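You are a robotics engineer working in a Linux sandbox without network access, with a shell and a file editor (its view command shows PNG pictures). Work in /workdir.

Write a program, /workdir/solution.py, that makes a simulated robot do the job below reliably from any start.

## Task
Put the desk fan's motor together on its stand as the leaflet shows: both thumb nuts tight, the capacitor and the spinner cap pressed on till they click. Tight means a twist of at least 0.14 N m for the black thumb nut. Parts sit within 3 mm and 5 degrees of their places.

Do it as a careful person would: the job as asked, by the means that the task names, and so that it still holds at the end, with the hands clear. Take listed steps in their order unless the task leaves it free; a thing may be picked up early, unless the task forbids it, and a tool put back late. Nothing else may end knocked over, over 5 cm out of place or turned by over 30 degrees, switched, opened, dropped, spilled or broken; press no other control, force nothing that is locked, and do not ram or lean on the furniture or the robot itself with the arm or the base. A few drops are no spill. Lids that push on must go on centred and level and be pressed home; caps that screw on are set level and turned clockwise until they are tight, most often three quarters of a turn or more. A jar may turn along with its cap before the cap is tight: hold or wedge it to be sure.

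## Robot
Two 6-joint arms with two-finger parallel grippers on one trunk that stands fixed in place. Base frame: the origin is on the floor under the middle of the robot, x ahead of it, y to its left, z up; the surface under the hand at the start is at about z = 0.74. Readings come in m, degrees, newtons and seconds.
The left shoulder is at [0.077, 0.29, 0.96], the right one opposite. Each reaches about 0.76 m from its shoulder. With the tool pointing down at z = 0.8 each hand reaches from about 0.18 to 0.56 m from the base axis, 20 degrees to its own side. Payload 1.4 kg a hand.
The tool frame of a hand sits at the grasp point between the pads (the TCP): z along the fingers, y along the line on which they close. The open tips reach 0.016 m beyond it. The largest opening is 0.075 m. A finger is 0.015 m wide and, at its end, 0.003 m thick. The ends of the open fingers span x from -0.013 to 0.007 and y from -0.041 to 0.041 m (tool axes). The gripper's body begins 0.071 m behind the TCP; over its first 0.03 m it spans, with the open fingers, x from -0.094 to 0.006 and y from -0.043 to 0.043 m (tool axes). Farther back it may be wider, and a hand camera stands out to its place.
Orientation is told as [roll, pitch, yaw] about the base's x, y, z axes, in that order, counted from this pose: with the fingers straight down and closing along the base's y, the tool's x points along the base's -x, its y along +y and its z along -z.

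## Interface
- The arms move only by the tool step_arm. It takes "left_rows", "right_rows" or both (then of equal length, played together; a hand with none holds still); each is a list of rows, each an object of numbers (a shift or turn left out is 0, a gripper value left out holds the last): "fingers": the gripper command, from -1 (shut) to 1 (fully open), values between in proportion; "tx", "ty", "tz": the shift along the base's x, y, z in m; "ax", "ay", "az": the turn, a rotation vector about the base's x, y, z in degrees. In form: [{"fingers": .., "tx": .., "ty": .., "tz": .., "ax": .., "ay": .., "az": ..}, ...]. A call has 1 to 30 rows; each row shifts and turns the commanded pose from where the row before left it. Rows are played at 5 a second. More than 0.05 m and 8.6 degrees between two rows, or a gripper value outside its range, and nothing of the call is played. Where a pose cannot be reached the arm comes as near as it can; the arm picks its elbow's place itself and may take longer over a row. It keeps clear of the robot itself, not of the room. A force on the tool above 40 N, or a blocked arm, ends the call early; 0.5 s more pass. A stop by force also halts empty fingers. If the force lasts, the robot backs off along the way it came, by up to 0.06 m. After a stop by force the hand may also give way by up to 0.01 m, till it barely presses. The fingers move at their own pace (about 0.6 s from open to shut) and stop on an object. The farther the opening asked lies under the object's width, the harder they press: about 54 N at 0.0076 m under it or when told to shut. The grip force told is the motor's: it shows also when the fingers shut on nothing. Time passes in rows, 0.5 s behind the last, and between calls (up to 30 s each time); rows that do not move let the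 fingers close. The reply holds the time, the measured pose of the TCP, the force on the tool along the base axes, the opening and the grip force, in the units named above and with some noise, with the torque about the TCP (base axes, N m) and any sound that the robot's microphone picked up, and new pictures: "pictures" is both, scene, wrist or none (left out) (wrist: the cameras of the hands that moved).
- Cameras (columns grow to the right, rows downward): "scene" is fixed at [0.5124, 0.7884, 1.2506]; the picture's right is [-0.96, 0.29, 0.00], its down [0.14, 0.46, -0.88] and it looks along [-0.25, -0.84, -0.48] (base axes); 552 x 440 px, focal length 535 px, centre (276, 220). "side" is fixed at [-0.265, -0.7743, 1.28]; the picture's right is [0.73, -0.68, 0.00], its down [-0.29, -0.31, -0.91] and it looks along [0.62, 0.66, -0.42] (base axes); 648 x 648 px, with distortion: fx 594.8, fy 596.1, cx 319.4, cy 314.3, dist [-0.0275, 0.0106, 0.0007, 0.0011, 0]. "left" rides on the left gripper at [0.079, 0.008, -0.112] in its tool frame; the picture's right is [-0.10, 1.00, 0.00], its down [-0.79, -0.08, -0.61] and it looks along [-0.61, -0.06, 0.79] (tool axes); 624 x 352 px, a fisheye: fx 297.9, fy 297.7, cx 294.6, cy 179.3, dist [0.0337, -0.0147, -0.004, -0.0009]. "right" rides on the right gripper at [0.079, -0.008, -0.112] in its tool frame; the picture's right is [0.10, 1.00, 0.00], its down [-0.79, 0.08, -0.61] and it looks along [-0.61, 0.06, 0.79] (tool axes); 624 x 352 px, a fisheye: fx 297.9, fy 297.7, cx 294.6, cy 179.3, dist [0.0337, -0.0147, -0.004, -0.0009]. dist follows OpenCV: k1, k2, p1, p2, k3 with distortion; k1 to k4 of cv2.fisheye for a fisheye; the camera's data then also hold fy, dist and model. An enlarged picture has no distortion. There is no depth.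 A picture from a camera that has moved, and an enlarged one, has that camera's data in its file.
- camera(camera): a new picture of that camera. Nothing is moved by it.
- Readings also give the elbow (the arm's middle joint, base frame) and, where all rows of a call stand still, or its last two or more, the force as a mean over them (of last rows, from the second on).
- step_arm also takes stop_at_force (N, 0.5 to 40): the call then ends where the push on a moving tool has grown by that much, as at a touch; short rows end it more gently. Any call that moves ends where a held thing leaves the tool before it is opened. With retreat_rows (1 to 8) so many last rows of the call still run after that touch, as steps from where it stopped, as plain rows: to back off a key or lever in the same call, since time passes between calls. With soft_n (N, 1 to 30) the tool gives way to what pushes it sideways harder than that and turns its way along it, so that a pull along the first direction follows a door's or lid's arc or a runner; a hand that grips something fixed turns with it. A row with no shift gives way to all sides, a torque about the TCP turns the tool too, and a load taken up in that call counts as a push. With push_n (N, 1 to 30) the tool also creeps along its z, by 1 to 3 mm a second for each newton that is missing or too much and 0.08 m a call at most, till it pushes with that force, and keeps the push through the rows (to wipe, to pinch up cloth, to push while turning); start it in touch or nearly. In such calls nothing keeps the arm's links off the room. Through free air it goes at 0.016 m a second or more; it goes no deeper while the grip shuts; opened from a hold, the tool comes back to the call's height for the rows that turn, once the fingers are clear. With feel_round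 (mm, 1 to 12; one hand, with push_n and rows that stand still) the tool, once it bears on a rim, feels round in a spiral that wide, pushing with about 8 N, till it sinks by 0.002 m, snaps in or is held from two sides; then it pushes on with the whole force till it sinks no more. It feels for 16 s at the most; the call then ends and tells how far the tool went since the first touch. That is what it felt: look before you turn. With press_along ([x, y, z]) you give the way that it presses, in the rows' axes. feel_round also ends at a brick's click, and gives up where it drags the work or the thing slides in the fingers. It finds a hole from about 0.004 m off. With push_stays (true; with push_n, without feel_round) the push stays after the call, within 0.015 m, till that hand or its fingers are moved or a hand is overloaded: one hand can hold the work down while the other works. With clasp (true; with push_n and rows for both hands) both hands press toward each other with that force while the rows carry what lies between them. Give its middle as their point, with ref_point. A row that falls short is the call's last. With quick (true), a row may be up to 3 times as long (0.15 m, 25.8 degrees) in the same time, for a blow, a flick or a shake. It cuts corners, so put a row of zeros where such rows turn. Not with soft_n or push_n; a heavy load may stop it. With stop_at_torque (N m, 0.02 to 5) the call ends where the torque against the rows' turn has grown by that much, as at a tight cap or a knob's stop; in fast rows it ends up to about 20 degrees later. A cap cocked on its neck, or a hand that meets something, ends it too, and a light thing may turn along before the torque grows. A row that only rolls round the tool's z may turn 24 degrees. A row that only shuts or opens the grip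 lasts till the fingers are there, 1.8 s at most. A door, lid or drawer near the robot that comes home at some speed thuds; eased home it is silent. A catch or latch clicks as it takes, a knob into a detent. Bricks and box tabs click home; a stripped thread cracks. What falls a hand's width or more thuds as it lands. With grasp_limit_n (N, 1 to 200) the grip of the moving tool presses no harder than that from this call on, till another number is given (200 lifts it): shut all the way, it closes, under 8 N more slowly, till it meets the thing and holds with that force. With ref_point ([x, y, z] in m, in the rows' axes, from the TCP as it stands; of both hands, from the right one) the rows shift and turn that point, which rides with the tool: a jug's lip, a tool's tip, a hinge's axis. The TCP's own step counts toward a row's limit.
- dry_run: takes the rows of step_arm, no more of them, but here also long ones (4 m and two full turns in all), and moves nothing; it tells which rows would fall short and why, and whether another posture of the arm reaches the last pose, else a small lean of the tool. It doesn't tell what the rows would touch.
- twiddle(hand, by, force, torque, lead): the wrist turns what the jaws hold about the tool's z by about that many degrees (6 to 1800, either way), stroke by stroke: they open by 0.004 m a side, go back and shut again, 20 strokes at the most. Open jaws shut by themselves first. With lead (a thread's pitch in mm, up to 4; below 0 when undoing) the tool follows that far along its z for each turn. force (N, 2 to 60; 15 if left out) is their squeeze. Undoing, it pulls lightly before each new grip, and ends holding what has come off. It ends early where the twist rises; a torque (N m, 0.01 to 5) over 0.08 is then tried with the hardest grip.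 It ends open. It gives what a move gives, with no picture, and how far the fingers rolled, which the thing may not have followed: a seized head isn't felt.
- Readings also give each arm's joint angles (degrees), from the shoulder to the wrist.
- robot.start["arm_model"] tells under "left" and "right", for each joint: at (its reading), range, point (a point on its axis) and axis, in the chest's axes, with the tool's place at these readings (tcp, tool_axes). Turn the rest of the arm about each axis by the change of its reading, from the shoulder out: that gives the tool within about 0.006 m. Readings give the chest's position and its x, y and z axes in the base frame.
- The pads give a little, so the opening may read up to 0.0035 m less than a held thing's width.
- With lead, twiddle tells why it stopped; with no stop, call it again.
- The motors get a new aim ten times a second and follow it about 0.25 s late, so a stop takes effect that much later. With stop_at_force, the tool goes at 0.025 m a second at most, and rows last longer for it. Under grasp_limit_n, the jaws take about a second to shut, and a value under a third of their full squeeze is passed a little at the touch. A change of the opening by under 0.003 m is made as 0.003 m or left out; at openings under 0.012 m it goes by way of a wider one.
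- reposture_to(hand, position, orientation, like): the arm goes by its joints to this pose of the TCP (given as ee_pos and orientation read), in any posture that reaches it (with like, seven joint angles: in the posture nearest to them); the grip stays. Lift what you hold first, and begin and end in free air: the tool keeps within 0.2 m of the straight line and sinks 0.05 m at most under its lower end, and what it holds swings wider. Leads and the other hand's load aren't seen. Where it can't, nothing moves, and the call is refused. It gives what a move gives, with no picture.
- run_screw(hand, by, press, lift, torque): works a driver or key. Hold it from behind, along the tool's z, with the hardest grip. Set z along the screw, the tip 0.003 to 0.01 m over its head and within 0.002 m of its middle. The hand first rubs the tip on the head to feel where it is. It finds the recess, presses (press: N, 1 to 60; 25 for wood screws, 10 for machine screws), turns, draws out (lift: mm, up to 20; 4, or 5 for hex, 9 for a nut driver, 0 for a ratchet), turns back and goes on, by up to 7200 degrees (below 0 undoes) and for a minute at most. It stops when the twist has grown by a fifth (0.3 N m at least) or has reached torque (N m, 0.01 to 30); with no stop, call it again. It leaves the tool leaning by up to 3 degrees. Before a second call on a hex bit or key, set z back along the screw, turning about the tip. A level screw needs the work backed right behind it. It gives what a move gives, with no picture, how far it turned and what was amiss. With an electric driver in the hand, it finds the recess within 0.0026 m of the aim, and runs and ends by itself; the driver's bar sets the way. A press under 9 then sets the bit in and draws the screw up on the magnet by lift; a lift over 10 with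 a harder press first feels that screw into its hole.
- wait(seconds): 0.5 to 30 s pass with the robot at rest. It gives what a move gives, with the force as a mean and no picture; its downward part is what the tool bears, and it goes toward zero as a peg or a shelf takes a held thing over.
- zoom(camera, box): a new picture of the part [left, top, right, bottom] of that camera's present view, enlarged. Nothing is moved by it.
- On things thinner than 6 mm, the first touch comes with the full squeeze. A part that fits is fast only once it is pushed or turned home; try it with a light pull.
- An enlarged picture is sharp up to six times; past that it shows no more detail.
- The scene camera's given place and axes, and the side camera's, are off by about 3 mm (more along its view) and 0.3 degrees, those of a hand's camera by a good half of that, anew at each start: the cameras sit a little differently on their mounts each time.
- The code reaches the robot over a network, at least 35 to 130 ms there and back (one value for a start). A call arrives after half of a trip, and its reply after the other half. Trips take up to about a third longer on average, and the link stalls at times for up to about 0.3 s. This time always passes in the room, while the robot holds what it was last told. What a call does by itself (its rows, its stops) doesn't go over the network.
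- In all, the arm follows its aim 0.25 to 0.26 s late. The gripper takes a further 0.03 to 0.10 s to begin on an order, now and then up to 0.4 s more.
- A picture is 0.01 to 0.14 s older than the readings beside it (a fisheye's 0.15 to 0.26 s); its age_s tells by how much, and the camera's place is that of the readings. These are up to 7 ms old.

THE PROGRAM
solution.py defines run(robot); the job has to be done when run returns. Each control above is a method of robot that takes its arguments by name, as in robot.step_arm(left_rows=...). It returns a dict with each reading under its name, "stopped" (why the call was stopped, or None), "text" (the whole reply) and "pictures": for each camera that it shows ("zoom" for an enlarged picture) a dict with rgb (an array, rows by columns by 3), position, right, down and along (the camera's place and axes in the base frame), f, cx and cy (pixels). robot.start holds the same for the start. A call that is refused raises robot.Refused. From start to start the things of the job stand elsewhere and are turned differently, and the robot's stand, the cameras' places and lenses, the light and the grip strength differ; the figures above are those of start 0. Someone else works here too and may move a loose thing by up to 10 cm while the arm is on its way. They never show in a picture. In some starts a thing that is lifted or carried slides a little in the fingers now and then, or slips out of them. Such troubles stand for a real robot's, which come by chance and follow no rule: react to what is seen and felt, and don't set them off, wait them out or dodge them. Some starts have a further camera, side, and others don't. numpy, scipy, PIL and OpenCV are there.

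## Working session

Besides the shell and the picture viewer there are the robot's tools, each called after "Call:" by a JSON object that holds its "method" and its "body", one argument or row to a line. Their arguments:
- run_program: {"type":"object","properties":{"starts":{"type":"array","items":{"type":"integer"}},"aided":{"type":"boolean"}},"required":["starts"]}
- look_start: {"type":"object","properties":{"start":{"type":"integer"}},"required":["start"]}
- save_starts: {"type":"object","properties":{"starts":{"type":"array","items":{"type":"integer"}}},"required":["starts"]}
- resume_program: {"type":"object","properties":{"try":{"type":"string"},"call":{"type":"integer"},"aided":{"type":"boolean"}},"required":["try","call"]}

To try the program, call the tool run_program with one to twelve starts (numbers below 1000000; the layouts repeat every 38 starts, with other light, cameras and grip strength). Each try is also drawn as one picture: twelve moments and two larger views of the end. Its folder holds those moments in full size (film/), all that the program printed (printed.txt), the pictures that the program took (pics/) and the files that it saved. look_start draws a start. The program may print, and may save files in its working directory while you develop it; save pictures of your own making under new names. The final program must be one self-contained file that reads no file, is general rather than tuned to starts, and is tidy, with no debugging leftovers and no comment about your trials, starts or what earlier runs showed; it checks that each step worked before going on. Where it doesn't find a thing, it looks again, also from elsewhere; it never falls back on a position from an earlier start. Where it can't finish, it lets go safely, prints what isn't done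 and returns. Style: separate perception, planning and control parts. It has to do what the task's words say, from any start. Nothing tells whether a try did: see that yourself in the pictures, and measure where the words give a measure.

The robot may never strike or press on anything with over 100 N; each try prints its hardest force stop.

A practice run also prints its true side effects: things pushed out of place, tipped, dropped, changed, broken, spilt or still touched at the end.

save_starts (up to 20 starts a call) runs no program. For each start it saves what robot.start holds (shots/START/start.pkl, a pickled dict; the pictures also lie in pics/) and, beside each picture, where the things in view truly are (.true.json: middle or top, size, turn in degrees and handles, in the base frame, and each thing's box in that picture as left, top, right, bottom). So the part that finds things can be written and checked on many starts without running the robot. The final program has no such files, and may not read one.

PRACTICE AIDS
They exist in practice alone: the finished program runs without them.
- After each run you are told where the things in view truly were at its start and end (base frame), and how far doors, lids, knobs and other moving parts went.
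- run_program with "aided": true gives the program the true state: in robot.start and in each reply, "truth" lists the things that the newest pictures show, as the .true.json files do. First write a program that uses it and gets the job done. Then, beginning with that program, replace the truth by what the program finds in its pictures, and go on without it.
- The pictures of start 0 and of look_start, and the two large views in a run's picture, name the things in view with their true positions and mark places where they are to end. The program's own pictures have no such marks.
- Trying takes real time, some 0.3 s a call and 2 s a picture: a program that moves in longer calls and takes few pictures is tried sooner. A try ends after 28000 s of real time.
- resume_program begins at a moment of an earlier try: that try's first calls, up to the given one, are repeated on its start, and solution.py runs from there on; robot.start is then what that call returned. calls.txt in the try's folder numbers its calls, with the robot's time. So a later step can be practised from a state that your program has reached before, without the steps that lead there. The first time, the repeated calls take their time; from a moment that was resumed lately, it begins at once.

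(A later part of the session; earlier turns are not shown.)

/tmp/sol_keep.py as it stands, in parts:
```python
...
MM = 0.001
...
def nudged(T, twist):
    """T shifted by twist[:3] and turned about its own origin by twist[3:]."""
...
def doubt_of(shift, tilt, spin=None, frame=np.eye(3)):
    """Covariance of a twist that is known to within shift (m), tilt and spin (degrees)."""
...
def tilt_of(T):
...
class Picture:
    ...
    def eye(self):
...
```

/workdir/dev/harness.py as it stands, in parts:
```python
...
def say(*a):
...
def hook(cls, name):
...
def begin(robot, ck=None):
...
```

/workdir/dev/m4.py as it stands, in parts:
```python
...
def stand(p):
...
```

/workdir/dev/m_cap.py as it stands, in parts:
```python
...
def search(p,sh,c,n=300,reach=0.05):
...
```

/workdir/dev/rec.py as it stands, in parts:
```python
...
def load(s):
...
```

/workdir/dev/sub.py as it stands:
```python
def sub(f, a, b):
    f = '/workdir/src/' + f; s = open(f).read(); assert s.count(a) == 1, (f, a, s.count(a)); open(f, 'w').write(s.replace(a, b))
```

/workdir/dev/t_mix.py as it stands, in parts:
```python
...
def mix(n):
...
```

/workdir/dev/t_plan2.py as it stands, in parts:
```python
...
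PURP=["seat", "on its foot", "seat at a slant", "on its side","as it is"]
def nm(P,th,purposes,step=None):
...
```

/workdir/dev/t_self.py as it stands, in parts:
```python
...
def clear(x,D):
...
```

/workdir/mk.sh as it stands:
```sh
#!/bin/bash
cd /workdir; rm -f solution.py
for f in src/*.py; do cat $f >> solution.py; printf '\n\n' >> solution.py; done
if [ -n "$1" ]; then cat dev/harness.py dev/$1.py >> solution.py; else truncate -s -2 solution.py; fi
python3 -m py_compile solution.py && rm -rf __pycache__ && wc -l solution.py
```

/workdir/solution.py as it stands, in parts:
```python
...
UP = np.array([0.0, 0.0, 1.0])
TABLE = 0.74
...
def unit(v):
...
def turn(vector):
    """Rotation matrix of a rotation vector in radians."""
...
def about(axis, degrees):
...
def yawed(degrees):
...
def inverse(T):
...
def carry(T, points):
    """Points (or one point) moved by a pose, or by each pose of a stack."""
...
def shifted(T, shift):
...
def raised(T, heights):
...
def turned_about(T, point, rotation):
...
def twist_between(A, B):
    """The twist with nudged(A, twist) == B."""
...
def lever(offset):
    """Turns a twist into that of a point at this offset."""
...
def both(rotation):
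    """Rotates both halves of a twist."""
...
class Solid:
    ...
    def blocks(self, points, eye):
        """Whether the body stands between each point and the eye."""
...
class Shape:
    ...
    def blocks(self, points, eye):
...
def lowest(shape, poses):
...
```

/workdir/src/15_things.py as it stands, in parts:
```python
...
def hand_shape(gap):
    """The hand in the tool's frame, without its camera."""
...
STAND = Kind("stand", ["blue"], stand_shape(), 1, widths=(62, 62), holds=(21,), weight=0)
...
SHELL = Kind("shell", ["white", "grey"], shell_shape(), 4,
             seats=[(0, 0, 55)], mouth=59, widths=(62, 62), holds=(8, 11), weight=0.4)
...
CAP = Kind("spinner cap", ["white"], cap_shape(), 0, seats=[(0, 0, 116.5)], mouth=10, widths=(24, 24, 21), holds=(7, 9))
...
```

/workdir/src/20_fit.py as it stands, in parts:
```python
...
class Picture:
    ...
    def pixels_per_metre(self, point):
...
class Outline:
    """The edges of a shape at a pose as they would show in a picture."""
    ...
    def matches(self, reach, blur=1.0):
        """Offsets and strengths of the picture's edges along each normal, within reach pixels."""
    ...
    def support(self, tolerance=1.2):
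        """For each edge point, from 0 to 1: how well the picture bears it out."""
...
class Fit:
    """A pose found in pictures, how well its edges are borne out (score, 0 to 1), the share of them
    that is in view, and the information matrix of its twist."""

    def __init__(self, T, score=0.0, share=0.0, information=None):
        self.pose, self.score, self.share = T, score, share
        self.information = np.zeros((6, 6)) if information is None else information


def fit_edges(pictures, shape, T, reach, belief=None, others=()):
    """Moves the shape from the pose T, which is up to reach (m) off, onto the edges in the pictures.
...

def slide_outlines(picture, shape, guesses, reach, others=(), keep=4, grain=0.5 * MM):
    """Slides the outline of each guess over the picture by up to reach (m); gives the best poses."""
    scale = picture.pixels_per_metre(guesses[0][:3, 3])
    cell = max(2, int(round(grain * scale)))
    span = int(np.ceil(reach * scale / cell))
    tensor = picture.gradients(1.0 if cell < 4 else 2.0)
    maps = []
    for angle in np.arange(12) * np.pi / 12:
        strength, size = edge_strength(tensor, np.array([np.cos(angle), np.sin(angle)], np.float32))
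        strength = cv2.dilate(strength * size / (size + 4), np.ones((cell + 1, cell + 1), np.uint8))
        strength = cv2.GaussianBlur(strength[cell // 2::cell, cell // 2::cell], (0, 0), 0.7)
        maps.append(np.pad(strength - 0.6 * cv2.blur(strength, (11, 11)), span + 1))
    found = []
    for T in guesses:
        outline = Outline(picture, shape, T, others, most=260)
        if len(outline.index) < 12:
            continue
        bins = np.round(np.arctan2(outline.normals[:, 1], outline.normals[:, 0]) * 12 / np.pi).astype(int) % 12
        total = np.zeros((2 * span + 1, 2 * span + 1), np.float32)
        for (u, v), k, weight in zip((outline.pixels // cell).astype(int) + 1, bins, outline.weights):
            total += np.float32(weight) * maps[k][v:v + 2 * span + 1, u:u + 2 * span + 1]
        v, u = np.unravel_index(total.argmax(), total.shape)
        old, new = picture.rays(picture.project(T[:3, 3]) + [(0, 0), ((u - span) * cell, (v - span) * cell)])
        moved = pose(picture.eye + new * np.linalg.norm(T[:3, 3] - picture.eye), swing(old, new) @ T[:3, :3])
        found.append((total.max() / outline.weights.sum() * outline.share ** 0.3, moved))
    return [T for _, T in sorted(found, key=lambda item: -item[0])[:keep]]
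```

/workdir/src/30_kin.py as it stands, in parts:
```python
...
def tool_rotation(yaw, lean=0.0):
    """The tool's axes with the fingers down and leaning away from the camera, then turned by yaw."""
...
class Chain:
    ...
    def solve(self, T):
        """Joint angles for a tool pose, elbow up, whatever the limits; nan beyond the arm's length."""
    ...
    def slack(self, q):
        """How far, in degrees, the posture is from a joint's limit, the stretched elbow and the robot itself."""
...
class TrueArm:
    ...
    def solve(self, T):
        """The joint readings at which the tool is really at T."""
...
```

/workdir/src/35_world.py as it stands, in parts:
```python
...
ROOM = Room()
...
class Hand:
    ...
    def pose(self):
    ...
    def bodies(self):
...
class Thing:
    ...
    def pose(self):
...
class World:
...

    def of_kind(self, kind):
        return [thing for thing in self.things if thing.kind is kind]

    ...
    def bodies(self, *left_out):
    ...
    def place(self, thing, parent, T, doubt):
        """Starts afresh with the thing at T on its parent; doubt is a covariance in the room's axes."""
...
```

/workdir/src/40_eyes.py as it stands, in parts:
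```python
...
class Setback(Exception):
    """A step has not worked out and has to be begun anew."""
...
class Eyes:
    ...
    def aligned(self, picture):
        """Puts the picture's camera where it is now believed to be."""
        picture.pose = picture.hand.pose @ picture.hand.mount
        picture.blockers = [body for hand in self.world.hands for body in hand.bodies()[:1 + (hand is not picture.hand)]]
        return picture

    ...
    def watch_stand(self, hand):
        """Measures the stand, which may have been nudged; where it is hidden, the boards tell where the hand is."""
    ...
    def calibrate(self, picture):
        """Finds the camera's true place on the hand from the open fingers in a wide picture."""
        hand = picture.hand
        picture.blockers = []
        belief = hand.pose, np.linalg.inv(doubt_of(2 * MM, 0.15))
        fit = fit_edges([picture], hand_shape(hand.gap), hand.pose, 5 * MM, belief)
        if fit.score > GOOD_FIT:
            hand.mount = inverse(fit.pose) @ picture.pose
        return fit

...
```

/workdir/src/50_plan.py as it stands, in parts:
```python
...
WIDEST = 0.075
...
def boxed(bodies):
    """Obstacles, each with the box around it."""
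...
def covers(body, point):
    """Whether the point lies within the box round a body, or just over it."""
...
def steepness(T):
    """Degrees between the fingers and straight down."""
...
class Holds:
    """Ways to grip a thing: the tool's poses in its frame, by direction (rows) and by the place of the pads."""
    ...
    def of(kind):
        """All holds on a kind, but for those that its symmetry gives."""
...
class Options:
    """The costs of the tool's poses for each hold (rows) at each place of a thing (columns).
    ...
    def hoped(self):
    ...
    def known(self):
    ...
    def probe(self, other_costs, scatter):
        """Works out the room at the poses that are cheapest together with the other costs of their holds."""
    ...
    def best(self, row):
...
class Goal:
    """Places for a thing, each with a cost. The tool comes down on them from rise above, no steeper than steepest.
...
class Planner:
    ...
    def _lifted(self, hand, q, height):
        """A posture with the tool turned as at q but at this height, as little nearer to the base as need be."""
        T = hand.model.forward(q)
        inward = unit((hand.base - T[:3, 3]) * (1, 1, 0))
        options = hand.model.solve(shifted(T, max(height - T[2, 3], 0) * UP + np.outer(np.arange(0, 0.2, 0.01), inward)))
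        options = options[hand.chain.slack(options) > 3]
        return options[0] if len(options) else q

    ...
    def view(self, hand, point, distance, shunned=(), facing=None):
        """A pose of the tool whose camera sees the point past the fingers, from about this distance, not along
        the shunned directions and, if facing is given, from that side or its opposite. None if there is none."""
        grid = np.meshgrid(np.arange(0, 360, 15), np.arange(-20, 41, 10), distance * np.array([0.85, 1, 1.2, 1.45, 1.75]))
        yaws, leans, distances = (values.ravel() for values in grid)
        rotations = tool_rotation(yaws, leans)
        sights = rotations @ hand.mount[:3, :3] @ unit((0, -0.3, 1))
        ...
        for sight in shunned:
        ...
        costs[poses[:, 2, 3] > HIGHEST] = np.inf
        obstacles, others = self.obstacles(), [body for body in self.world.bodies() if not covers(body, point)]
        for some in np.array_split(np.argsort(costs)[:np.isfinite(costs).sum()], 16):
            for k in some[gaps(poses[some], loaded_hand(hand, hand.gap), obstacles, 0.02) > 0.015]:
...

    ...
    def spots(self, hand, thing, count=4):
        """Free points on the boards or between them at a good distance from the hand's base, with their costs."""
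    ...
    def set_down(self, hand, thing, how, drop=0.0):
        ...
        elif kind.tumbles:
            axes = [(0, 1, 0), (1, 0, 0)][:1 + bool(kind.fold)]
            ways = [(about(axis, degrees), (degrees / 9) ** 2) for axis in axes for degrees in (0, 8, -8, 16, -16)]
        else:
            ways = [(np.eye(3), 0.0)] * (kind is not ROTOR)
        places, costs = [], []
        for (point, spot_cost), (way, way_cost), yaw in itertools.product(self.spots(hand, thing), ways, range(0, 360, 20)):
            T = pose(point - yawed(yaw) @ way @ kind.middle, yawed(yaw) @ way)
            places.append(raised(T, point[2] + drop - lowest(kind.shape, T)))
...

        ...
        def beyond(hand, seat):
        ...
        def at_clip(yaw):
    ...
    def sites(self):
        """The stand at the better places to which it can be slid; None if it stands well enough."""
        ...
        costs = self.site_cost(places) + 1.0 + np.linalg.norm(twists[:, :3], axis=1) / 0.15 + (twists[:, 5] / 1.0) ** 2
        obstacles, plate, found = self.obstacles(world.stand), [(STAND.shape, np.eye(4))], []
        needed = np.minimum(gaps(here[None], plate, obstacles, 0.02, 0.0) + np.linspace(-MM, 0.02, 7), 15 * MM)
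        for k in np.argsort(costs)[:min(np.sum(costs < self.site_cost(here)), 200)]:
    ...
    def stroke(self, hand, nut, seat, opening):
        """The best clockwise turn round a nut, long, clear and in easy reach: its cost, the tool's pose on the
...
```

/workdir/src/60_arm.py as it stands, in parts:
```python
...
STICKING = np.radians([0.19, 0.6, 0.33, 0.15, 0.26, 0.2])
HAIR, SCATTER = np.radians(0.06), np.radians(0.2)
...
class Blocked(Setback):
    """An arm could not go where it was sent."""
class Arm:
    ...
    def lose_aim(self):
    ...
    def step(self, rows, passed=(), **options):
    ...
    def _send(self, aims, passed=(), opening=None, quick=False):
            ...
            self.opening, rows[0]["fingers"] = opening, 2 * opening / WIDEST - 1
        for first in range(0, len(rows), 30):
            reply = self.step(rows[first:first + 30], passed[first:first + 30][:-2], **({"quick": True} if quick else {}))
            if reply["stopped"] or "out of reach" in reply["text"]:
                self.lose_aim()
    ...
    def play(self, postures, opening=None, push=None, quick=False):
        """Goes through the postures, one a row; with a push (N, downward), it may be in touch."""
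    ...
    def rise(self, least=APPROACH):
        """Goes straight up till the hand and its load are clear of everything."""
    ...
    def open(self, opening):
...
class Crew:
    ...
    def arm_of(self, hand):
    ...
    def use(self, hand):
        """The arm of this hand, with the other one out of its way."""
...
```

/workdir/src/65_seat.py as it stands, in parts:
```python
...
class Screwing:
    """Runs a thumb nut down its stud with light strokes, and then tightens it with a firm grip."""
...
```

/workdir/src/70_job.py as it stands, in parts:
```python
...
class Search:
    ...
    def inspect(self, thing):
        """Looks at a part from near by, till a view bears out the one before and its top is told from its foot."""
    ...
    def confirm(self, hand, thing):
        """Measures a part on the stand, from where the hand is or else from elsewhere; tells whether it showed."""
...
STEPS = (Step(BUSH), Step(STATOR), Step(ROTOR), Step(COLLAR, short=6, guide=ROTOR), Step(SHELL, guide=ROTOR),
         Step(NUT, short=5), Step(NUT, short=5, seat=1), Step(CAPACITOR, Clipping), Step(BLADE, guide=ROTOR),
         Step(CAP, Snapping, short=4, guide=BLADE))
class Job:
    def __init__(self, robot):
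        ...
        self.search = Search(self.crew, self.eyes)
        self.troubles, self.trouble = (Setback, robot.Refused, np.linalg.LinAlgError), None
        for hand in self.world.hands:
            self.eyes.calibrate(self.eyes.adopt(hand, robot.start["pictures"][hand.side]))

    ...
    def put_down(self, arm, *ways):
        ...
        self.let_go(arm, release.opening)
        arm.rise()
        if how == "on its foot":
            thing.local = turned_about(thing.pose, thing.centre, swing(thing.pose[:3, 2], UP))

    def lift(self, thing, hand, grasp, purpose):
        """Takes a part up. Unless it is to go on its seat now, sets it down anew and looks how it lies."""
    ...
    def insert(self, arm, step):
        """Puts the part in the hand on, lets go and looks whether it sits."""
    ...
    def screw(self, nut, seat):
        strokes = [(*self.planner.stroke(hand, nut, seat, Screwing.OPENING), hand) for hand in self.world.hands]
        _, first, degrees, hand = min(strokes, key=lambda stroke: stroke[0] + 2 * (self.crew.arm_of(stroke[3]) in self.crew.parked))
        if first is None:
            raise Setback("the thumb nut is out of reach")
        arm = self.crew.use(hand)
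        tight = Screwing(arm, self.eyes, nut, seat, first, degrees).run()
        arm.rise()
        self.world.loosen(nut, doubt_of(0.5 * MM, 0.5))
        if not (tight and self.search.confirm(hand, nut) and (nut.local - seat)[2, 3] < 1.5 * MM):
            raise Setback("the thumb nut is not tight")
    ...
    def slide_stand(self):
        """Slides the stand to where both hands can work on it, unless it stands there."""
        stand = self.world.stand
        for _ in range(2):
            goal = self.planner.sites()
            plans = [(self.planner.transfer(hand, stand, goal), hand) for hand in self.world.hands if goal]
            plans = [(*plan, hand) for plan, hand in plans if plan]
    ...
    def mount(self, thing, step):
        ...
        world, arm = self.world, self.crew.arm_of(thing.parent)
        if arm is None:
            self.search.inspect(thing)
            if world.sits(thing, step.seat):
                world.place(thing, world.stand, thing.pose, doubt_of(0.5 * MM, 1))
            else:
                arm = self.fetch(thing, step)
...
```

```bash
cd /workdir/dev && cat > t11.py <<'EOF'
from t_mix import *
w,_=mix(int(sys.argv[1])); k=int(sys.argv[2]); P=Planner(w); th=w.parts[k]
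for o,st in list(zip(w.parts,STEPS))[:k]: w.place(o,w.stand,w.stand.pose@st.seat,doubt_of(.001,1))
print(th.centre,tilt_of(th.pose),th.pose[:3,2],[b.centre for b in w.boards],w.stand.centre, np.linalg.norm((th.centre-w.hands[0].base)[:2]))
tl=th.local
for how in PURP: th.local=tl; print(how,nm(P,th,[how],STEPS[k]))
th.local=tl; holds=Holds.of(th.kind); h=w.hands[0]
take=Options(P,h,th,holds,Goal(th.pose@th.kind.alike,taking=True)); print('hoped',np.isfinite(take.hoped()).sum(), np.sort(take.hoped())[:5])
for _ in range(30): take.probe(holds.costs.ravel(),1.0)
rows=np.argsort(take.known().min(1))[:8]
for r in rows:
    b=take.best(r); print('%.1f'%take.known()[r].min(),'steep %.0f'%steepness(b.pose),b.pose[:3,2],b.pose[:3,0],b.width)
EOF
export OMP_NUM_THREADS=1; python3 t11.py 11 9; sleep 100; wc -l mix.txt; grep -E "FAIL|LOOP|EXC|NODRAG|\{" mix.txt | tail -n +4 | cut -c1-260; grep -o "[A-Z]\*\?[0-9]*\[[0-9/]*\]" mix.txt | cut -c1 | sort | uniq -c; grep -o "site [0-9]*>[0-9.]*" mix.txt | sed 's/.*>//' | sort -n | tail -8 | tr '\n' ' '
```

```text
[0.178  0.403  0.7528] 86.0 [-0.0348 -0.997   0.0698] [array([0.361, 0.33 , 0.744]), array([ 0.36 , -0.22 ,  0.744])] [0.413  0.038  0.7843] 0.15663013758533192
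seat None
on its foot None
seat at a slant None
on its side None
as it is None
hoped 0 [inf inf inf inf inf]
inf steep 94 [-0.0348 -0.997   0.0698] [ 0.9994 -0.0349  0.    ] 0.024
inf steep 94 [-0.0348 -0.997   0.0698] [ 0.9994 -0.0349  0.    ] 0.024
inf steep 94 [-0.0348 -0.997   0.0698] [ 0.9994 -0.0349  0.    ] 0.024
inf steep 94 [-0.0348 -0.997   0.0698] [ 0.9994 -0.0349  0.    ] 0.024
inf steep 94 [-0.0348 -0.997   0.0698] [ 0.9994 -0.0349  0.    ] 0.024
inf steep 94 [-0.0348 -0.997   0.0698] [ 0.9994 -0.0349  0.    ] 0.024
inf steep 94 [-0.0348 -0.997   0.0698] [ 0.9994 -0.0349  0.    ] 0.024
inf steep 94 [-0.0348 -0.997   0.0698] [ 0.9994 -0.0349  0.    ] 0.024
118 mix.txt
109 (21 20 12 31) drag 126mm 45d l20 site 75>7.4| bush:{rotor L20[55/35]}U11S2 stat:S1 roto:T8[45/45] coll:S3 shel:S2 nut:S0a105/0 nut:S1a82/0 capa:U9S1 blad:S2 cap:S1
     44 L
      3 T
8.1 8.2 8.3 8.4 8.6 9.0 10.0 15.5 
```

```bash
cd /workdir && python3 - <<'EOF'
import sys; sys.path.insert(0,'/workdir/dev')
from sub import sub
sub('70_job.py','''        for _ in range(2):
            goal = self.planner.sites()
''','''        for _ in range(2):
            self.site, goal = stand.centre, self.planner.sites()
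''')
sub('70_job.py','''            arm.rise()
            self.eyes.watch_stand(hand)

''','''            arm.rise()
            self.eyes.watch_stand(hand)
        self.site = stand.centre

''')
sub('70_job.py','''        if arm is None:
            self.search.inspect(thing)
''','''        if arm is None:
            if np.linalg.norm(world.stand.centre - self.site) > 40 * MM:
                self.slide_stand()
            self.search.inspect(thing)
''')
sub('70_job.py','''        self.troubles, self.trouble = (Setback, robot.Refused, np.linalg.LinAlgError), None
''','''        self.troubles, self.trouble = (Setback, robot.Refused, np.linalg.LinAlgError), None
        self.site = None
''')
sub('50_plan.py','''        obstacles, plate, found = self.obstacles(world.stand), [(STAND.shape, np.eye(4))], []
''','''        mounted = [part for part in world.parts if part.parent is world.stand]
        obstacles, plate, found = self.obstacles(world.stand, *mounted), [(STAND.shape, np.eye(4))], []
''')
EOF
cat > dev/faults.py <<'EOF'
@guarded
def run(robot):
    job = begin(robot); w = job.world
    rng = np.random.default_rng(int(abs(robot.start['left_ee_pos'][1]) * 1e4 + abs(robot.start['right_ee_pos'][0]) * 1e7))
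    drops = {w.parts[k] for k in rng.choice(10, 3, replace=False)}; moved = {w.parts[rng.integers(0, 10)]}
    print('FAULTS drop', [t.kind.name for t in drops], 'stand at', [t.kind.name for t in moved])
    @hook(Arm, 'rise')
    def _(f, self, *a):
        f(self, *a); load = self.hand.load
        if load in drops:
            drops.discard(load); say('FAULT drop', load.kind.name)
            self.step([{'fingers': 2 * min(self.hand.gap + 0.012, WIDEST) / WIDEST - 1}]); self.step([{}] * 3); self.step([{'fingers': -1.0}])
            self.lose_aim(); raise Blocked('FAULT: dropped the ' + load.kind.name)
    @hook(Job, 'insert')
    def _(f, self, arm, step):
        if arm.hand.load in moved:
            moved.clear(); a = rng.uniform(0, 7); d = rng.uniform(0.02, 0.07) * np.array([np.cos(a), np.sin(a), 0]); say('FAULT stand', d * 1000)
            w.stand.local = nudged(w.stand.local, np.r_[d, 0, 0, rng.uniform(-0.3, 0.3)]); self.site = self.site + d
        return f(self, arm, step)
    job.run()
EOF
awk 'length>120' src/*.py | wc -l; python3 -m pyflakes --version 2>&1 | head -1; ./mk.sh faults
```

```text
30
python3.13: No module named pyflakes
2746 solution.py
```

```bash
cd /workdir && awk 'length>120 {print FILENAME":"FNR": "$0}' src/*.py | cut -c5-; cat > dev/unused.py <<'EOF'
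import ast,glob,re,collections
src=''.join(open(f).read()+'\n' for f in sorted(glob.glob('/workdir/src/*.py'))); t=ast.parse(src)
loads=collections.Counter(); defs=set()
for n in ast.walk(t):
    if isinstance(n,ast.Name): (loads.update([n.id]) if isinstance(n.ctx,ast.Load) else defs.add(n.id))
    if isinstance(n,ast.Attribute): (loads.update([n.attr]) if isinstance(n.ctx,ast.Load) else defs.add(n.attr))
    if isinstance(n,(ast.FunctionDef,ast.ClassDef)): defs.add(n.name)
print('unused',sorted(d for d in defs if not loads[d] and not d.startswith('_')))
for f in ast.walk(t):
    if isinstance(f,ast.FunctionDef):
        l={n.id for n in ast.walk(f) if isinstance(n,ast.Name) and isinstance(n.ctx,ast.Load)}
        s={n.id for n in ast.walk(f) if isinstance(n,ast.Name) and isinstance(n.ctx,ast.Store)}|{a.arg for a in f.args.args}
        u=[x for x in s-l if x not in('_','self')]
        if u: print(f.name,u)
EOF
python3 dev/unused.py; grep -n "\.real\b" src/*.py; grep -n "fit_edges(" src/*.py | cut -c1-150
```

```text
15_things.py:129:         self.sides = [about((0, 1, 0), 90)] * (self.tumbles or not fold) + [about((1, 0, 0), 90)] * bool(self.tumbles and fold)
25_find.py:77:         grid = np.stack(np.meshgrid(*[np.arange(low - half * cell, high + half * cell, cell) for low, high in region.T]), -1)
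25_find.py:90:             found.append((float(best[v, u]), pose((*grid[v + half, u + half], foot), yawed(yaws[scores[:, v, u].argmax()]))))
35_world.py:59:     While it is missing, that pose is where it was last known to be. Tried are the tool's poses at which it was not to be had.
35_world.py:108:         """Sets the workplace round the boards. Behind them stand the leaflet and things that are not part of the job."""
35_world.py:142:         slopes = both(thing.parent.pose[:3, :3].T) @ lever(thing.pose[:3, 3] - (thing.centre if pivot is None else pivot))
40_eyes.py:83:         picture.blockers = [body for hand in self.world.hands for body in hand.bodies()[:1 + (hand is not picture.hand)]]
40_eyes.py:240:         wanted = sorted((thing for thing in wanted if thing.missing), key=lambda t: (t is not self.world.stand, -t.shape.radius))
50_plan.py:79:         ways = [(way, kind.widths[int(yaw % 180 == 0)], kind.holds, 0.0) for yaw in yaws for way in tool_rotation(yaw, leans)]
50_plan.py:200:         options = hand.model.solve(shifted(T, max(height - T[2, 3], 0) * UP + np.outer(np.arange(0, 0.2, 0.01), inward)))
50_plan.py:221:         obstacles = self.obstacles() + boxed([b for other in self.world.hands if other is not hand for b in other.bodies()])
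50_plan.py:225:             legs = [np.linspace(a, b, 2 + int(np.abs(b - a).max() / np.radians(2.5)))[1:] for a, b in zip(stops, stops[1:])]
50_plan.py:246:         """The lowest pose of the tool, at least so far over the present one, that is clear; else the highest in reach."""
50_plan.py:259:         grid = np.meshgrid(np.arange(0, 360, 15), np.arange(-20, 41, 10), distance * np.array([0.85, 1, 1.2, 1.45, 1.75]))
50_plan.py:276:                 if not any(shape.blocks(carry(inverse(T), [point]), carry(inverse(T), eyes[k]))[0] for shape, T in others):
50_plan.py:336:         return Goal(raised(self.world.stand.pose @ step.seat @ ways, short), 0.0, steepest, kind.mouth + 14 * MM - short)
50_plan.py:351:             costs += np.where(room > 15 * MM, (8 if other.kind.mouth < 20 * MM else 12) * np.maximum(1 - room / 0.07, 0) ** 2, np.inf)
50_plan.py:364:             ways = [(about((0, 1, 0), side * degrees), cost) for side in (1, -1) for degrees, cost in ((90, 0), (103, 3))
50_plan.py:372:         for (point, spot_cost), (way, way_cost), yaw in itertools.product(self.spots(hand, thing), ways, range(0, 360, 20)):
50_plan.py:391:         costs = 1.5 * beyond(left, CAP.seats[0]) + beyond(right, SHELL.seats[0]) + np.min([at_clip(0), at_clip(-90)], 0).clip(0, 12)
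60_arm.py:55:             reply = self.step(rows[first:first + 30], passed[first:first + 30][:-2], **({"quick": True} if quick else {}))
60_arm.py:85:             self.sticking = np.clip(self.sticking + 0.05 * way * np.clip(miss, -SCATTER, SCATTER), 0.7 * STICKING, 1.4 * STICKING)
60_arm.py:141:         """Slides what the hand grips over the table to the tool's pose T, pulling the harder the more it stays behind."""
65_seat.py:38:         """Rubs the part round on what it has met, in a spiral, and rocks it by so many degrees. Tells whether it sank."""
65_seat.py:43:         poses = [shifted(turned_about(T, pivot, turn((b.real, b.imag, 0))), (a.real, a.imag, 0)) for a, b in zip(spiral, cone)]
65_seat.py:45:         self.arm.play([*postures[self.hand.chain.slack(postures) > 0], self.arm.postures(raised(T, -1.5 * MM))], push=push)
70_job.py:13:         xs, ys = (np.linspace(low + 0.07, high - 0.07, count) for (low, high), count in zip(self.world.workplace.T, (2, 5)))
70_job.py:14:         return sorted((np.array((x, y, TABLE)) for x in xs for y in ys), key=lambda point: np.linalg.norm(point - first))
70_job.py:229:         _, first, degrees, hand = min(strokes, key=lambda stroke: stroke[0] + 2 * (self.crew.arm_of(stroke[3]) in self.crew.parked))
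70_job.py:284:                 self.world.place(load, ROOM, raised(load.pose, TABLE - lowest(load.shape, load.pose)), doubt_of(0.03, 20))
unused []
slopes ['point']
enter ['attempt']
src/30_kin.py:23:        self.real = real
src/65_seat.py:43:        poses = [shifted(turned_about(T, pivot, turn((b.real, b.imag, 0))), (a.real, a.imag, 0)) for a, b in zip(spiral, cone)]
src/20_fit.py:150:def fit_edges(pictures, shape, T, reach, belief=None, others=()):
src/40_eyes.py:115:        fits = [fit_edges([picture], shape, T, min(reach + 0.5 * MM, 4 * MM), belief, others)]
src/40_eyes.py:121:            fits += [fit_edges([picture], shape, start, rest, belief, others) for start in starts]
src/40_eyes.py:175:        fit = fit_edges([picture], hand_shape(hand.gap), hand.pose, 5 * MM, belief)
src/40_eyes.py:194:                fit = fit_edges([picture], shape, T, max(2 * MM, shape.radius / 8), belief, others)
```

```bash
cd /workdir && cp solution.py /tmp/before_tidy.py && python3 - <<'EOF'
import sys,re; sys.path.insert(0,'/workdir/dev')
from sub import sub
for f in ('15_things.py','30_kin.py'):
    p='/workdir/src/'+f; s=open(p).read().lstrip('\n'); open(p,'w').write(s)
import glob
for p in glob.glob('/workdir/src/*.py'):
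    s=open(p).read().strip('\n')+'\n'; open(p,'w').write(s)
sub('15_things.py','''        self.sides = [about((0, 1, 0), 90)] * (self.tumbles or not fold) + [about((1, 0, 0), 90)] * bool(self.tumbles and fold)
''','''        self.tipping_axes = [(0, 1, 0)] if not fold else [(0, 1, 0), (1, 0, 0)] if self.tumbles else []
        self.sides = [about(axis, 90) for axis in self.tipping_axes]
''')
sub('50_plan.py','''            axes = [(0, 1, 0), (1, 0, 0)][:1 + bool(kind.fold)]
            ways = [(about(axis, degrees), (degrees / 9) ** 2) for axis in axes for degrees in (0, 8, -8, 16, -16)]
''','''            ways = [(about(axis, lean), (lean / 9) ** 2) for axis in kind.tipping_axes for lean in (0, 8, -8, 16, -16)]
''')
sub('50_plan.py','''            ways = [(about((0, 1, 0), side * degrees), cost) for side in (1, -1) for degrees, cost in ((90, 0), (103, 3))
                    if kind.sides]
''','''            leans = ((90, 0), (103, 3), (-90, 0), (-103, 3)) if kind.sides else ()
            ways = [(about((0, 1, 0), lean), cost) for lean, cost in leans]
''')
sub('25_find.py','''        grid = np.stack(np.meshgrid(*[np.arange(low - half * cell, high + half * cell, cell) for low, high in region.T]), -1)
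''','''        lines = [np.arange(low - half * cell, high + half * cell, cell) for low, high in region.T]
        grid = np.stack(np.meshgrid(*lines), -1)
''')
sub('25_find.py','''            found.append((float(best[v, u]), pose((*grid[v + half, u + half], foot), yawed(yaws[scores[:, v, u].argmax()]))))
''','''            T = pose((*grid[v + half, u + half], foot), yawed(yaws[scores[:, v, u].argmax()]))
            found.append((float(best[v, u]), T))
''')
sub('30_kin.py','''        self.real = real
''','')
sub('35_world.py','''    While it is missing, that pose is where it was last known to be. Tried are the tool's poses at which it was not to be had.
''','''    While it is missing, that pose is where it was last known to be. Under tried it keeps the tool's
    poses at which it was not to be had.
''')
sub('35_world.py','''        """Sets the workplace round the boards. Behind them stand the leaflet and things that are not part of the job."""
''','''        """Sets the workplace round the boards. Behind them are the leaflet and things that don't belong to the job."""
''')
sub('35_world.py','''        slopes = both(thing.parent.pose[:3, :3].T) @ lever(thing.pose[:3, 3] - (thing.centre if pivot is None else pivot))
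''','''        pivot = thing.centre if pivot is None else pivot
        slopes = both(thing.parent.pose[:3, :3].T) @ lever(thing.pose[:3, 3] - pivot)
''')
sub('40_eyes.py','''        picture.pose = picture.hand.pose @ picture.hand.mount
        picture.blockers = [body for hand in self.world.hands for body in hand.bodies()[:1 + (hand is not picture.hand)]]
''','''        hand = picture.hand
        picture.pose = hand.pose @ hand.mount
        picture.blockers = [(hand_shape(hand.gap), hand.pose), *self.world.other_hand(hand).bodies()]
''')
sub('35_world.py','''    def of_kind(self, kind):
''','''    def other_hand(self, hand):
        return self.hands[1 - self.hands.index(hand)]

    def of_kind(self, kind):
''')
sub('40_eyes.py','''        wanted = sorted((thing for thing in wanted if thing.missing), key=lambda t: (t is not self.world.stand, -t.shape.radius))
''','''        wanted = [thing for thing in wanted if thing.missing]
        wanted.sort(key=lambda thing: (thing is not self.world.stand, -thing.shape.radius))
''')
sub('50_plan.py','''        ways = [(way, kind.widths[int(yaw % 180 == 0)], kind.holds, 0.0) for yaw in yaws for way in tool_rotation(yaw, leans)]
''','''        ways = [(way, kind.widths[int(yaw % 180 == 0)], kind.holds, 0.0)
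                for yaw in yaws for way in tool_rotation(yaw, leans)]
''')
sub('50_plan.py','''        inward = unit((hand.base - T[:3, 3]) * (1, 1, 0))
        options = hand.model.solve(shifted(T, max(height - T[2, 3], 0) * UP + np.outer(np.arange(0, 0.2, 0.01), inward)))
''','''        inward = np.outer(np.arange(0, 0.2, 0.01), unit((hand.base - T[:3, 3]) * (1, 1, 0)))
        options = hand.model.solve(shifted(T, max(height - T[2, 3], 0) * UP + inward))
''')
sub('50_plan.py','''boxed([b for other in self.world.hands if other is not hand for b in other.bodies()])''','''boxed(self.world.other_hand(hand).bodies())''')
sub('50_plan.py','''            legs = [np.linspace(a, b, 2 + int(np.abs(b - a).max() / np.radians(2.5)))[1:] for a, b in zip(stops, stops[1:])]
''','''            legs = [np.linspace(a, b, 2 + int(np.abs(b - a).max() / np.radians(2.5)))[1:]
                    for a, b in zip(stops, stops[1:])]
''')
sub('50_plan.py','''        """The lowest pose of the tool, at least so far over the present one, that is clear; else the highest in reach."""
''','''        """The lowest clear pose of the tool at least so far over the present one; else the highest in reach."""
''')
sub('50_plan.py','''        grid = np.meshgrid(np.arange(0, 360, 15), np.arange(-20, 41, 10), distance * np.array([0.85, 1, 1.2, 1.45, 1.75]))
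''','''        ranges = distance * np.array([0.85, 1, 1.2, 1.45, 1.75])
        grid = np.meshgrid(np.arange(0, 360, 15), np.arange(-20, 41, 10), ranges)
''')
sub('50_plan.py','''        obstacles, others = self.obstacles(), [body for body in self.world.bodies() if not covers(body, point)]
''','''        obstacles = self.obstacles()
        others = [(shape, inverse(T)) for shape, T in self.world.bodies() if not covers((shape, T), point)]
''')
sub('50_plan.py','''if not any(shape.blocks(carry(inverse(T), [point]), carry(inverse(T), eyes[k]))[0] for shape, T in others):''','''if not any(shape.blocks(carry(back, [point]), carry(back, eyes[k]))[0] for shape, back in others):''')
sub('50_plan.py','''        return Goal(raised(self.world.stand.pose @ step.seat @ ways, short), 0.0, steepest, kind.mouth + 14 * MM - short)
''','''        places = raised(self.world.stand.pose @ step.seat @ ways, short)
        return Goal(places, 0.0, steepest, kind.mouth + 14 * MM - short)
''')
sub('50_plan.py','''            costs += np.where(room > 15 * MM, (8 if other.kind.mouth < 20 * MM else 12) * np.maximum(1 - room / 0.07, 0) ** 2, np.inf)
''','''            weight = 8 if other.kind.mouth < 20 * MM else 12
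            costs += np.where(room > 15 * MM, weight * np.maximum(1 - room / 0.07, 0) ** 2, np.inf)
''')
sub('50_plan.py','''        places, costs = [], []
        for (point, spot_cost), (way, way_cost), yaw in itertools.product(self.spots(hand, thing), ways, range(0, 360, 20)):
''','''        spots, places, costs = self.spots(hand, thing), [], []
        for (point, spot_cost), (way, way_cost), yaw in itertools.product(spots, ways, range(0, 360, 20)):
''')
sub('50_plan.py','''        costs = 1.5 * beyond(left, CAP.seats[0]) + beyond(right, SHELL.seats[0]) + np.min([at_clip(0), at_clip(-90)], 0).clip(0, 12)
''','''        costs = 1.5 * beyond(left, CAP.seats[0]) + beyond(right, SHELL.seats[0])
        costs += np.minimum(at_clip(0), at_clip(-90)).clip(0, 12)
''')
sub('60_arm.py','''        for first in range(0, len(rows), 30):
            reply = self.step(rows[first:first + 30], passed[first:first + 30][:-2], **({"quick": True} if quick else {}))
''','''        options = {"quick": True} if quick else {}
        for first in range(0, len(rows), 30):
            reply = self.step(rows[first:first + 30], passed[first:first + 30][:-2], **options)
''')
sub('60_arm.py','''            self.sticking = np.clip(self.sticking + 0.05 * way * np.clip(miss, -SCATTER, SCATTER), 0.7 * STICKING, 1.4 * STICKING)
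''','''            sticking = self.sticking + 0.05 * way * np.clip(miss, -SCATTER, SCATTER)
            self.sticking = np.clip(sticking, 0.7 * STICKING, 1.4 * STICKING)
''')
sub('60_arm.py','''        """Slides what the hand grips over the table to the tool's pose T, pulling the harder the more it stays behind."""
''','''        """Slides what the hand grips over the table to the tool's pose T; pulls harder where it stays behind."""
''')
sub('65_seat.py','''        """Rubs the part round on what it has met, in a spiral, and rocks it by so many degrees. Tells whether it sank."""
''','''        """Rubs the part on what it has met, in a spiral, rocking it by so many degrees. Tells whether it sank."""
''')
sub('65_seat.py','''        poses = [shifted(turned_about(T, pivot, turn((b.real, b.imag, 0))), (a.real, a.imag, 0)) for a, b in zip(spiral, cone)]
        postures = self.hand.model.solve(np.array(poses))
        self.arm.play([*postures[self.hand.chain.slack(postures) > 0], self.arm.postures(raised(T, -1.5 * MM))], push=push)
''','''        poses = [shifted(turned_about(T, pivot, turn((lean.real, lean.imag, 0))), (shift.real, shift.imag, 0))
                 for shift, lean in zip(spiral, cone)]
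        postures, last = self.hand.model.solve(np.array(poses)), self.arm.postures(raised(T, -1.5 * MM))
        self.arm.play([*postures[self.hand.chain.slack(postures) > 0], last], push=push)
''')
sub('70_job.py','''        xs, ys = (np.linspace(low + 0.07, high - 0.07, count) for (low, high), count in zip(self.world.workplace.T, (2, 5)))
        return sorted((np.array((x, y, TABLE)) for x in xs for y in ys), key=lambda point: np.linalg.norm(point - first))
''','''        low, high = self.world.workplace + [[0.07], [-0.07]]
        points = [np.array((x, y, TABLE)) for x in (low[0], high[0]) for y in np.linspace(low[1], high[1], 5)]
        return sorted(points, key=lambda point: np.linalg.norm(point - first))
''')
sub('70_job.py','''        strokes = [(*self.planner.stroke(hand, nut, seat, Screwing.OPENING), hand) for hand in self.world.hands]
        _, first, degrees, hand = min(strokes, key=lambda stroke: stroke[0] + 2 * (self.crew.arm_of(stroke[3]) in self.crew.parked))
        if first is None:
            raise Setback("the thumb nut is out of reach")
        arm = self.crew.use(hand)
''','''        """Turns a nut tight with the hand that has the best stroke for it, and looks whether it is down."""
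        strokes = {arm: self.planner.stroke(arm.hand, nut, seat, Screwing.OPENING) for arm in self.crew.arms}
        arm = min(strokes, key=lambda arm: strokes[arm][0] + 2 * (arm in self.crew.parked))
        _, first, degrees = strokes[arm]
        if first is None:
            raise Setback("the thumb nut is out of reach")
        self.crew.use(arm.hand)
''')
sub('70_job.py','self.search.confirm(hand, nut) and','self.search.confirm(arm.hand, nut) and')
sub('70_job.py','''                self.world.place(load, ROOM, raised(load.pose, TABLE - lowest(load.shape, load.pose)), doubt_of(0.03, 20))
''','''                fallen = raised(load.pose, TABLE - lowest(load.shape, load.pose))
                self.world.place(load, ROOM, fallen, doubt_of(30 * MM, 20))
''')
# one picture per fit
p='/workdir/src/20_fit.py'; s=open(p).read()
a=s.index('def fit_edges'); b=s.index('def slide_outlines')
s=s[:a]+'''def fit_edges(picture, shape, T, reach, belief, others=()):
    """Moves the shape from the pose T, which is up to reach (m) off, onto the edges in the picture.

    belief is (pose, information matrix): what is known of the pose without the picture.
    """
    believed, firmness = belief
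    widths = [max(reach * picture.pixels_per_metre(T[:3, 3]) / 2, 1.5)]
    while widths[-1] > 0.9:
        widths.append(max(widths[-1] * 0.55, 0.8))
    for stage, width in enumerate(widths + [0.8]):
        if stage % 2 == 0 or stage == len(widths):
            outline = Outline(picture, shape, T, others)
        if len(outline.index) < 8:
            return Fit(T)
        slopes = outline.slopes()
        jacobian = np.c_[slopes, np.cross(outline.points - T[:3, 3], slopes)]
        offsets, strength = outline.matches(2.5 * width, 2.0 if width > 4 else 1.0)
        twist, lead = np.zeros(6), firmness @ twist_between(T, believed)
        for _ in range(8):
            odds = strength * np.exp(-0.5 * ((offsets - (jacobian @ twist)[:, None]) / width) ** 2)
            odds *= (outline.weights / (12 * width ** 2) / (odds.sum(1) + 0.15))[:, None]
            information = jacobian.T @ (jacobian * odds.sum(1)[:, None])
            twist = np.linalg.solve(information + firmness, lead + jacobian.T @ (odds * offsets).sum(1))
        T = nudged(T, twist)
        outline.place(T)
    return Fit(T, float(np.average(outline.support(), weights=outline.weights)), outline.share, information)


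'''+s[b:]
s=s.replace('"""A pose found in pictures, how well','"""A pose found in a picture, how well'); open(p,'w').write(s)
p='/workdir/src/40_eyes.py'; s=open(p).read().replace('fit_edges([picture],','fit_edges(picture,'); open(p,'w').write(s)
EOF
awk 'length>120 {print FILENAME":"FNR": "$0}' src/*.py; python3 dev/unused.py; ./mk.sh faults
cat > dev/t_same.py <<'EOF'
import pickle,glob,cv2,numpy as np,sys
def load(f):
    g={}; exec(open(f).read().split('# ---------------- development')[0],g); return g
A,B=load('/tmp/before_tidy.py'),load('/workdir/solution.py')
for k in ('BUSH','STATOR','ROTOR','CAPACITOR','BLADE','CAP','NUT','STAND','SMALL_BOARD'): assert len(A[k].sides)==len(B[k].sides) and all(np.allclose(a,b) for a,b in zip(A[k].sides,B[k].sides)),k
for f in sorted(glob.glob('/workdir/runs/040_start21/cases/*.pkl'))[::4][:10]:
    d=pickle.load(open(f,'rb')); out=[]
    for G in (A,B):
        p=G['Picture'].__new__(G['Picture']); p.rgb=cv2.imdecode(d['jpg'],1); p.pose,p.focal,p.centre,p.fisheye,p.dist=d['pose'],d['focal'],d['centre'],d['fisheye'],d['dist']; p.size=np.array(p.rgb.shape[1::-1]); p.blockers=[]; p._gradients={}
        out.append(G['fit_edges']([p] if G is A else p,G['KINDS'][d['kind']].shape,d['T'],0.003,(d['T'],np.linalg.inv(G['doubt_of'](0.002,2)))))
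    print(np.abs(out[0].pose-out[1].pose).max(),out[0].score-out[1].score,np.allclose(out[0].information,out[1].information))
EOF
python3 dev/t_same.py; cd dev; export OMP_NUM_THREADS=1; python3 t_plan2.py 21 4
```

```text
unused []
slopes ['point']
enter ['attempt']
2744 solution.py
4.496403249731884e-15 1.1102230246251565e-16 True
3.907898310506752e-15 2.220446049250313e-16 True
7.993605777301127e-15 -6.966649479522857e-15 True
0.0 0.0 True
3.350618393849203e-15 -2.4424906541753444e-15 True
5.551115123125783e-17 5.551115123125783e-16 True
0.0 0.0 True
8.683678776044701e-14 -6.217248937900877e-15 True
6.5503158452884236e-15 -4.218847493575595e-15 True
21 drag 126mm -30d l25 site 83>6.8| bush:{rotor L17[55/35]}U14S2(9s) stat:S1 roto:T7[45/45] coll:S3 shel:S2 nut:S0a142/24 nut:U11S1a98/12 capa:U8S1 blad:S1 cap:S1
 4 drag 125mm -15d l25 site 77>7.7| bush:S2 stat:S1 roto:S2 coll:S1 shel:S1 nut:S0a98/12 nut:U7S0a112/24 capa:U9S1 blad:S2 cap:U6S0
```

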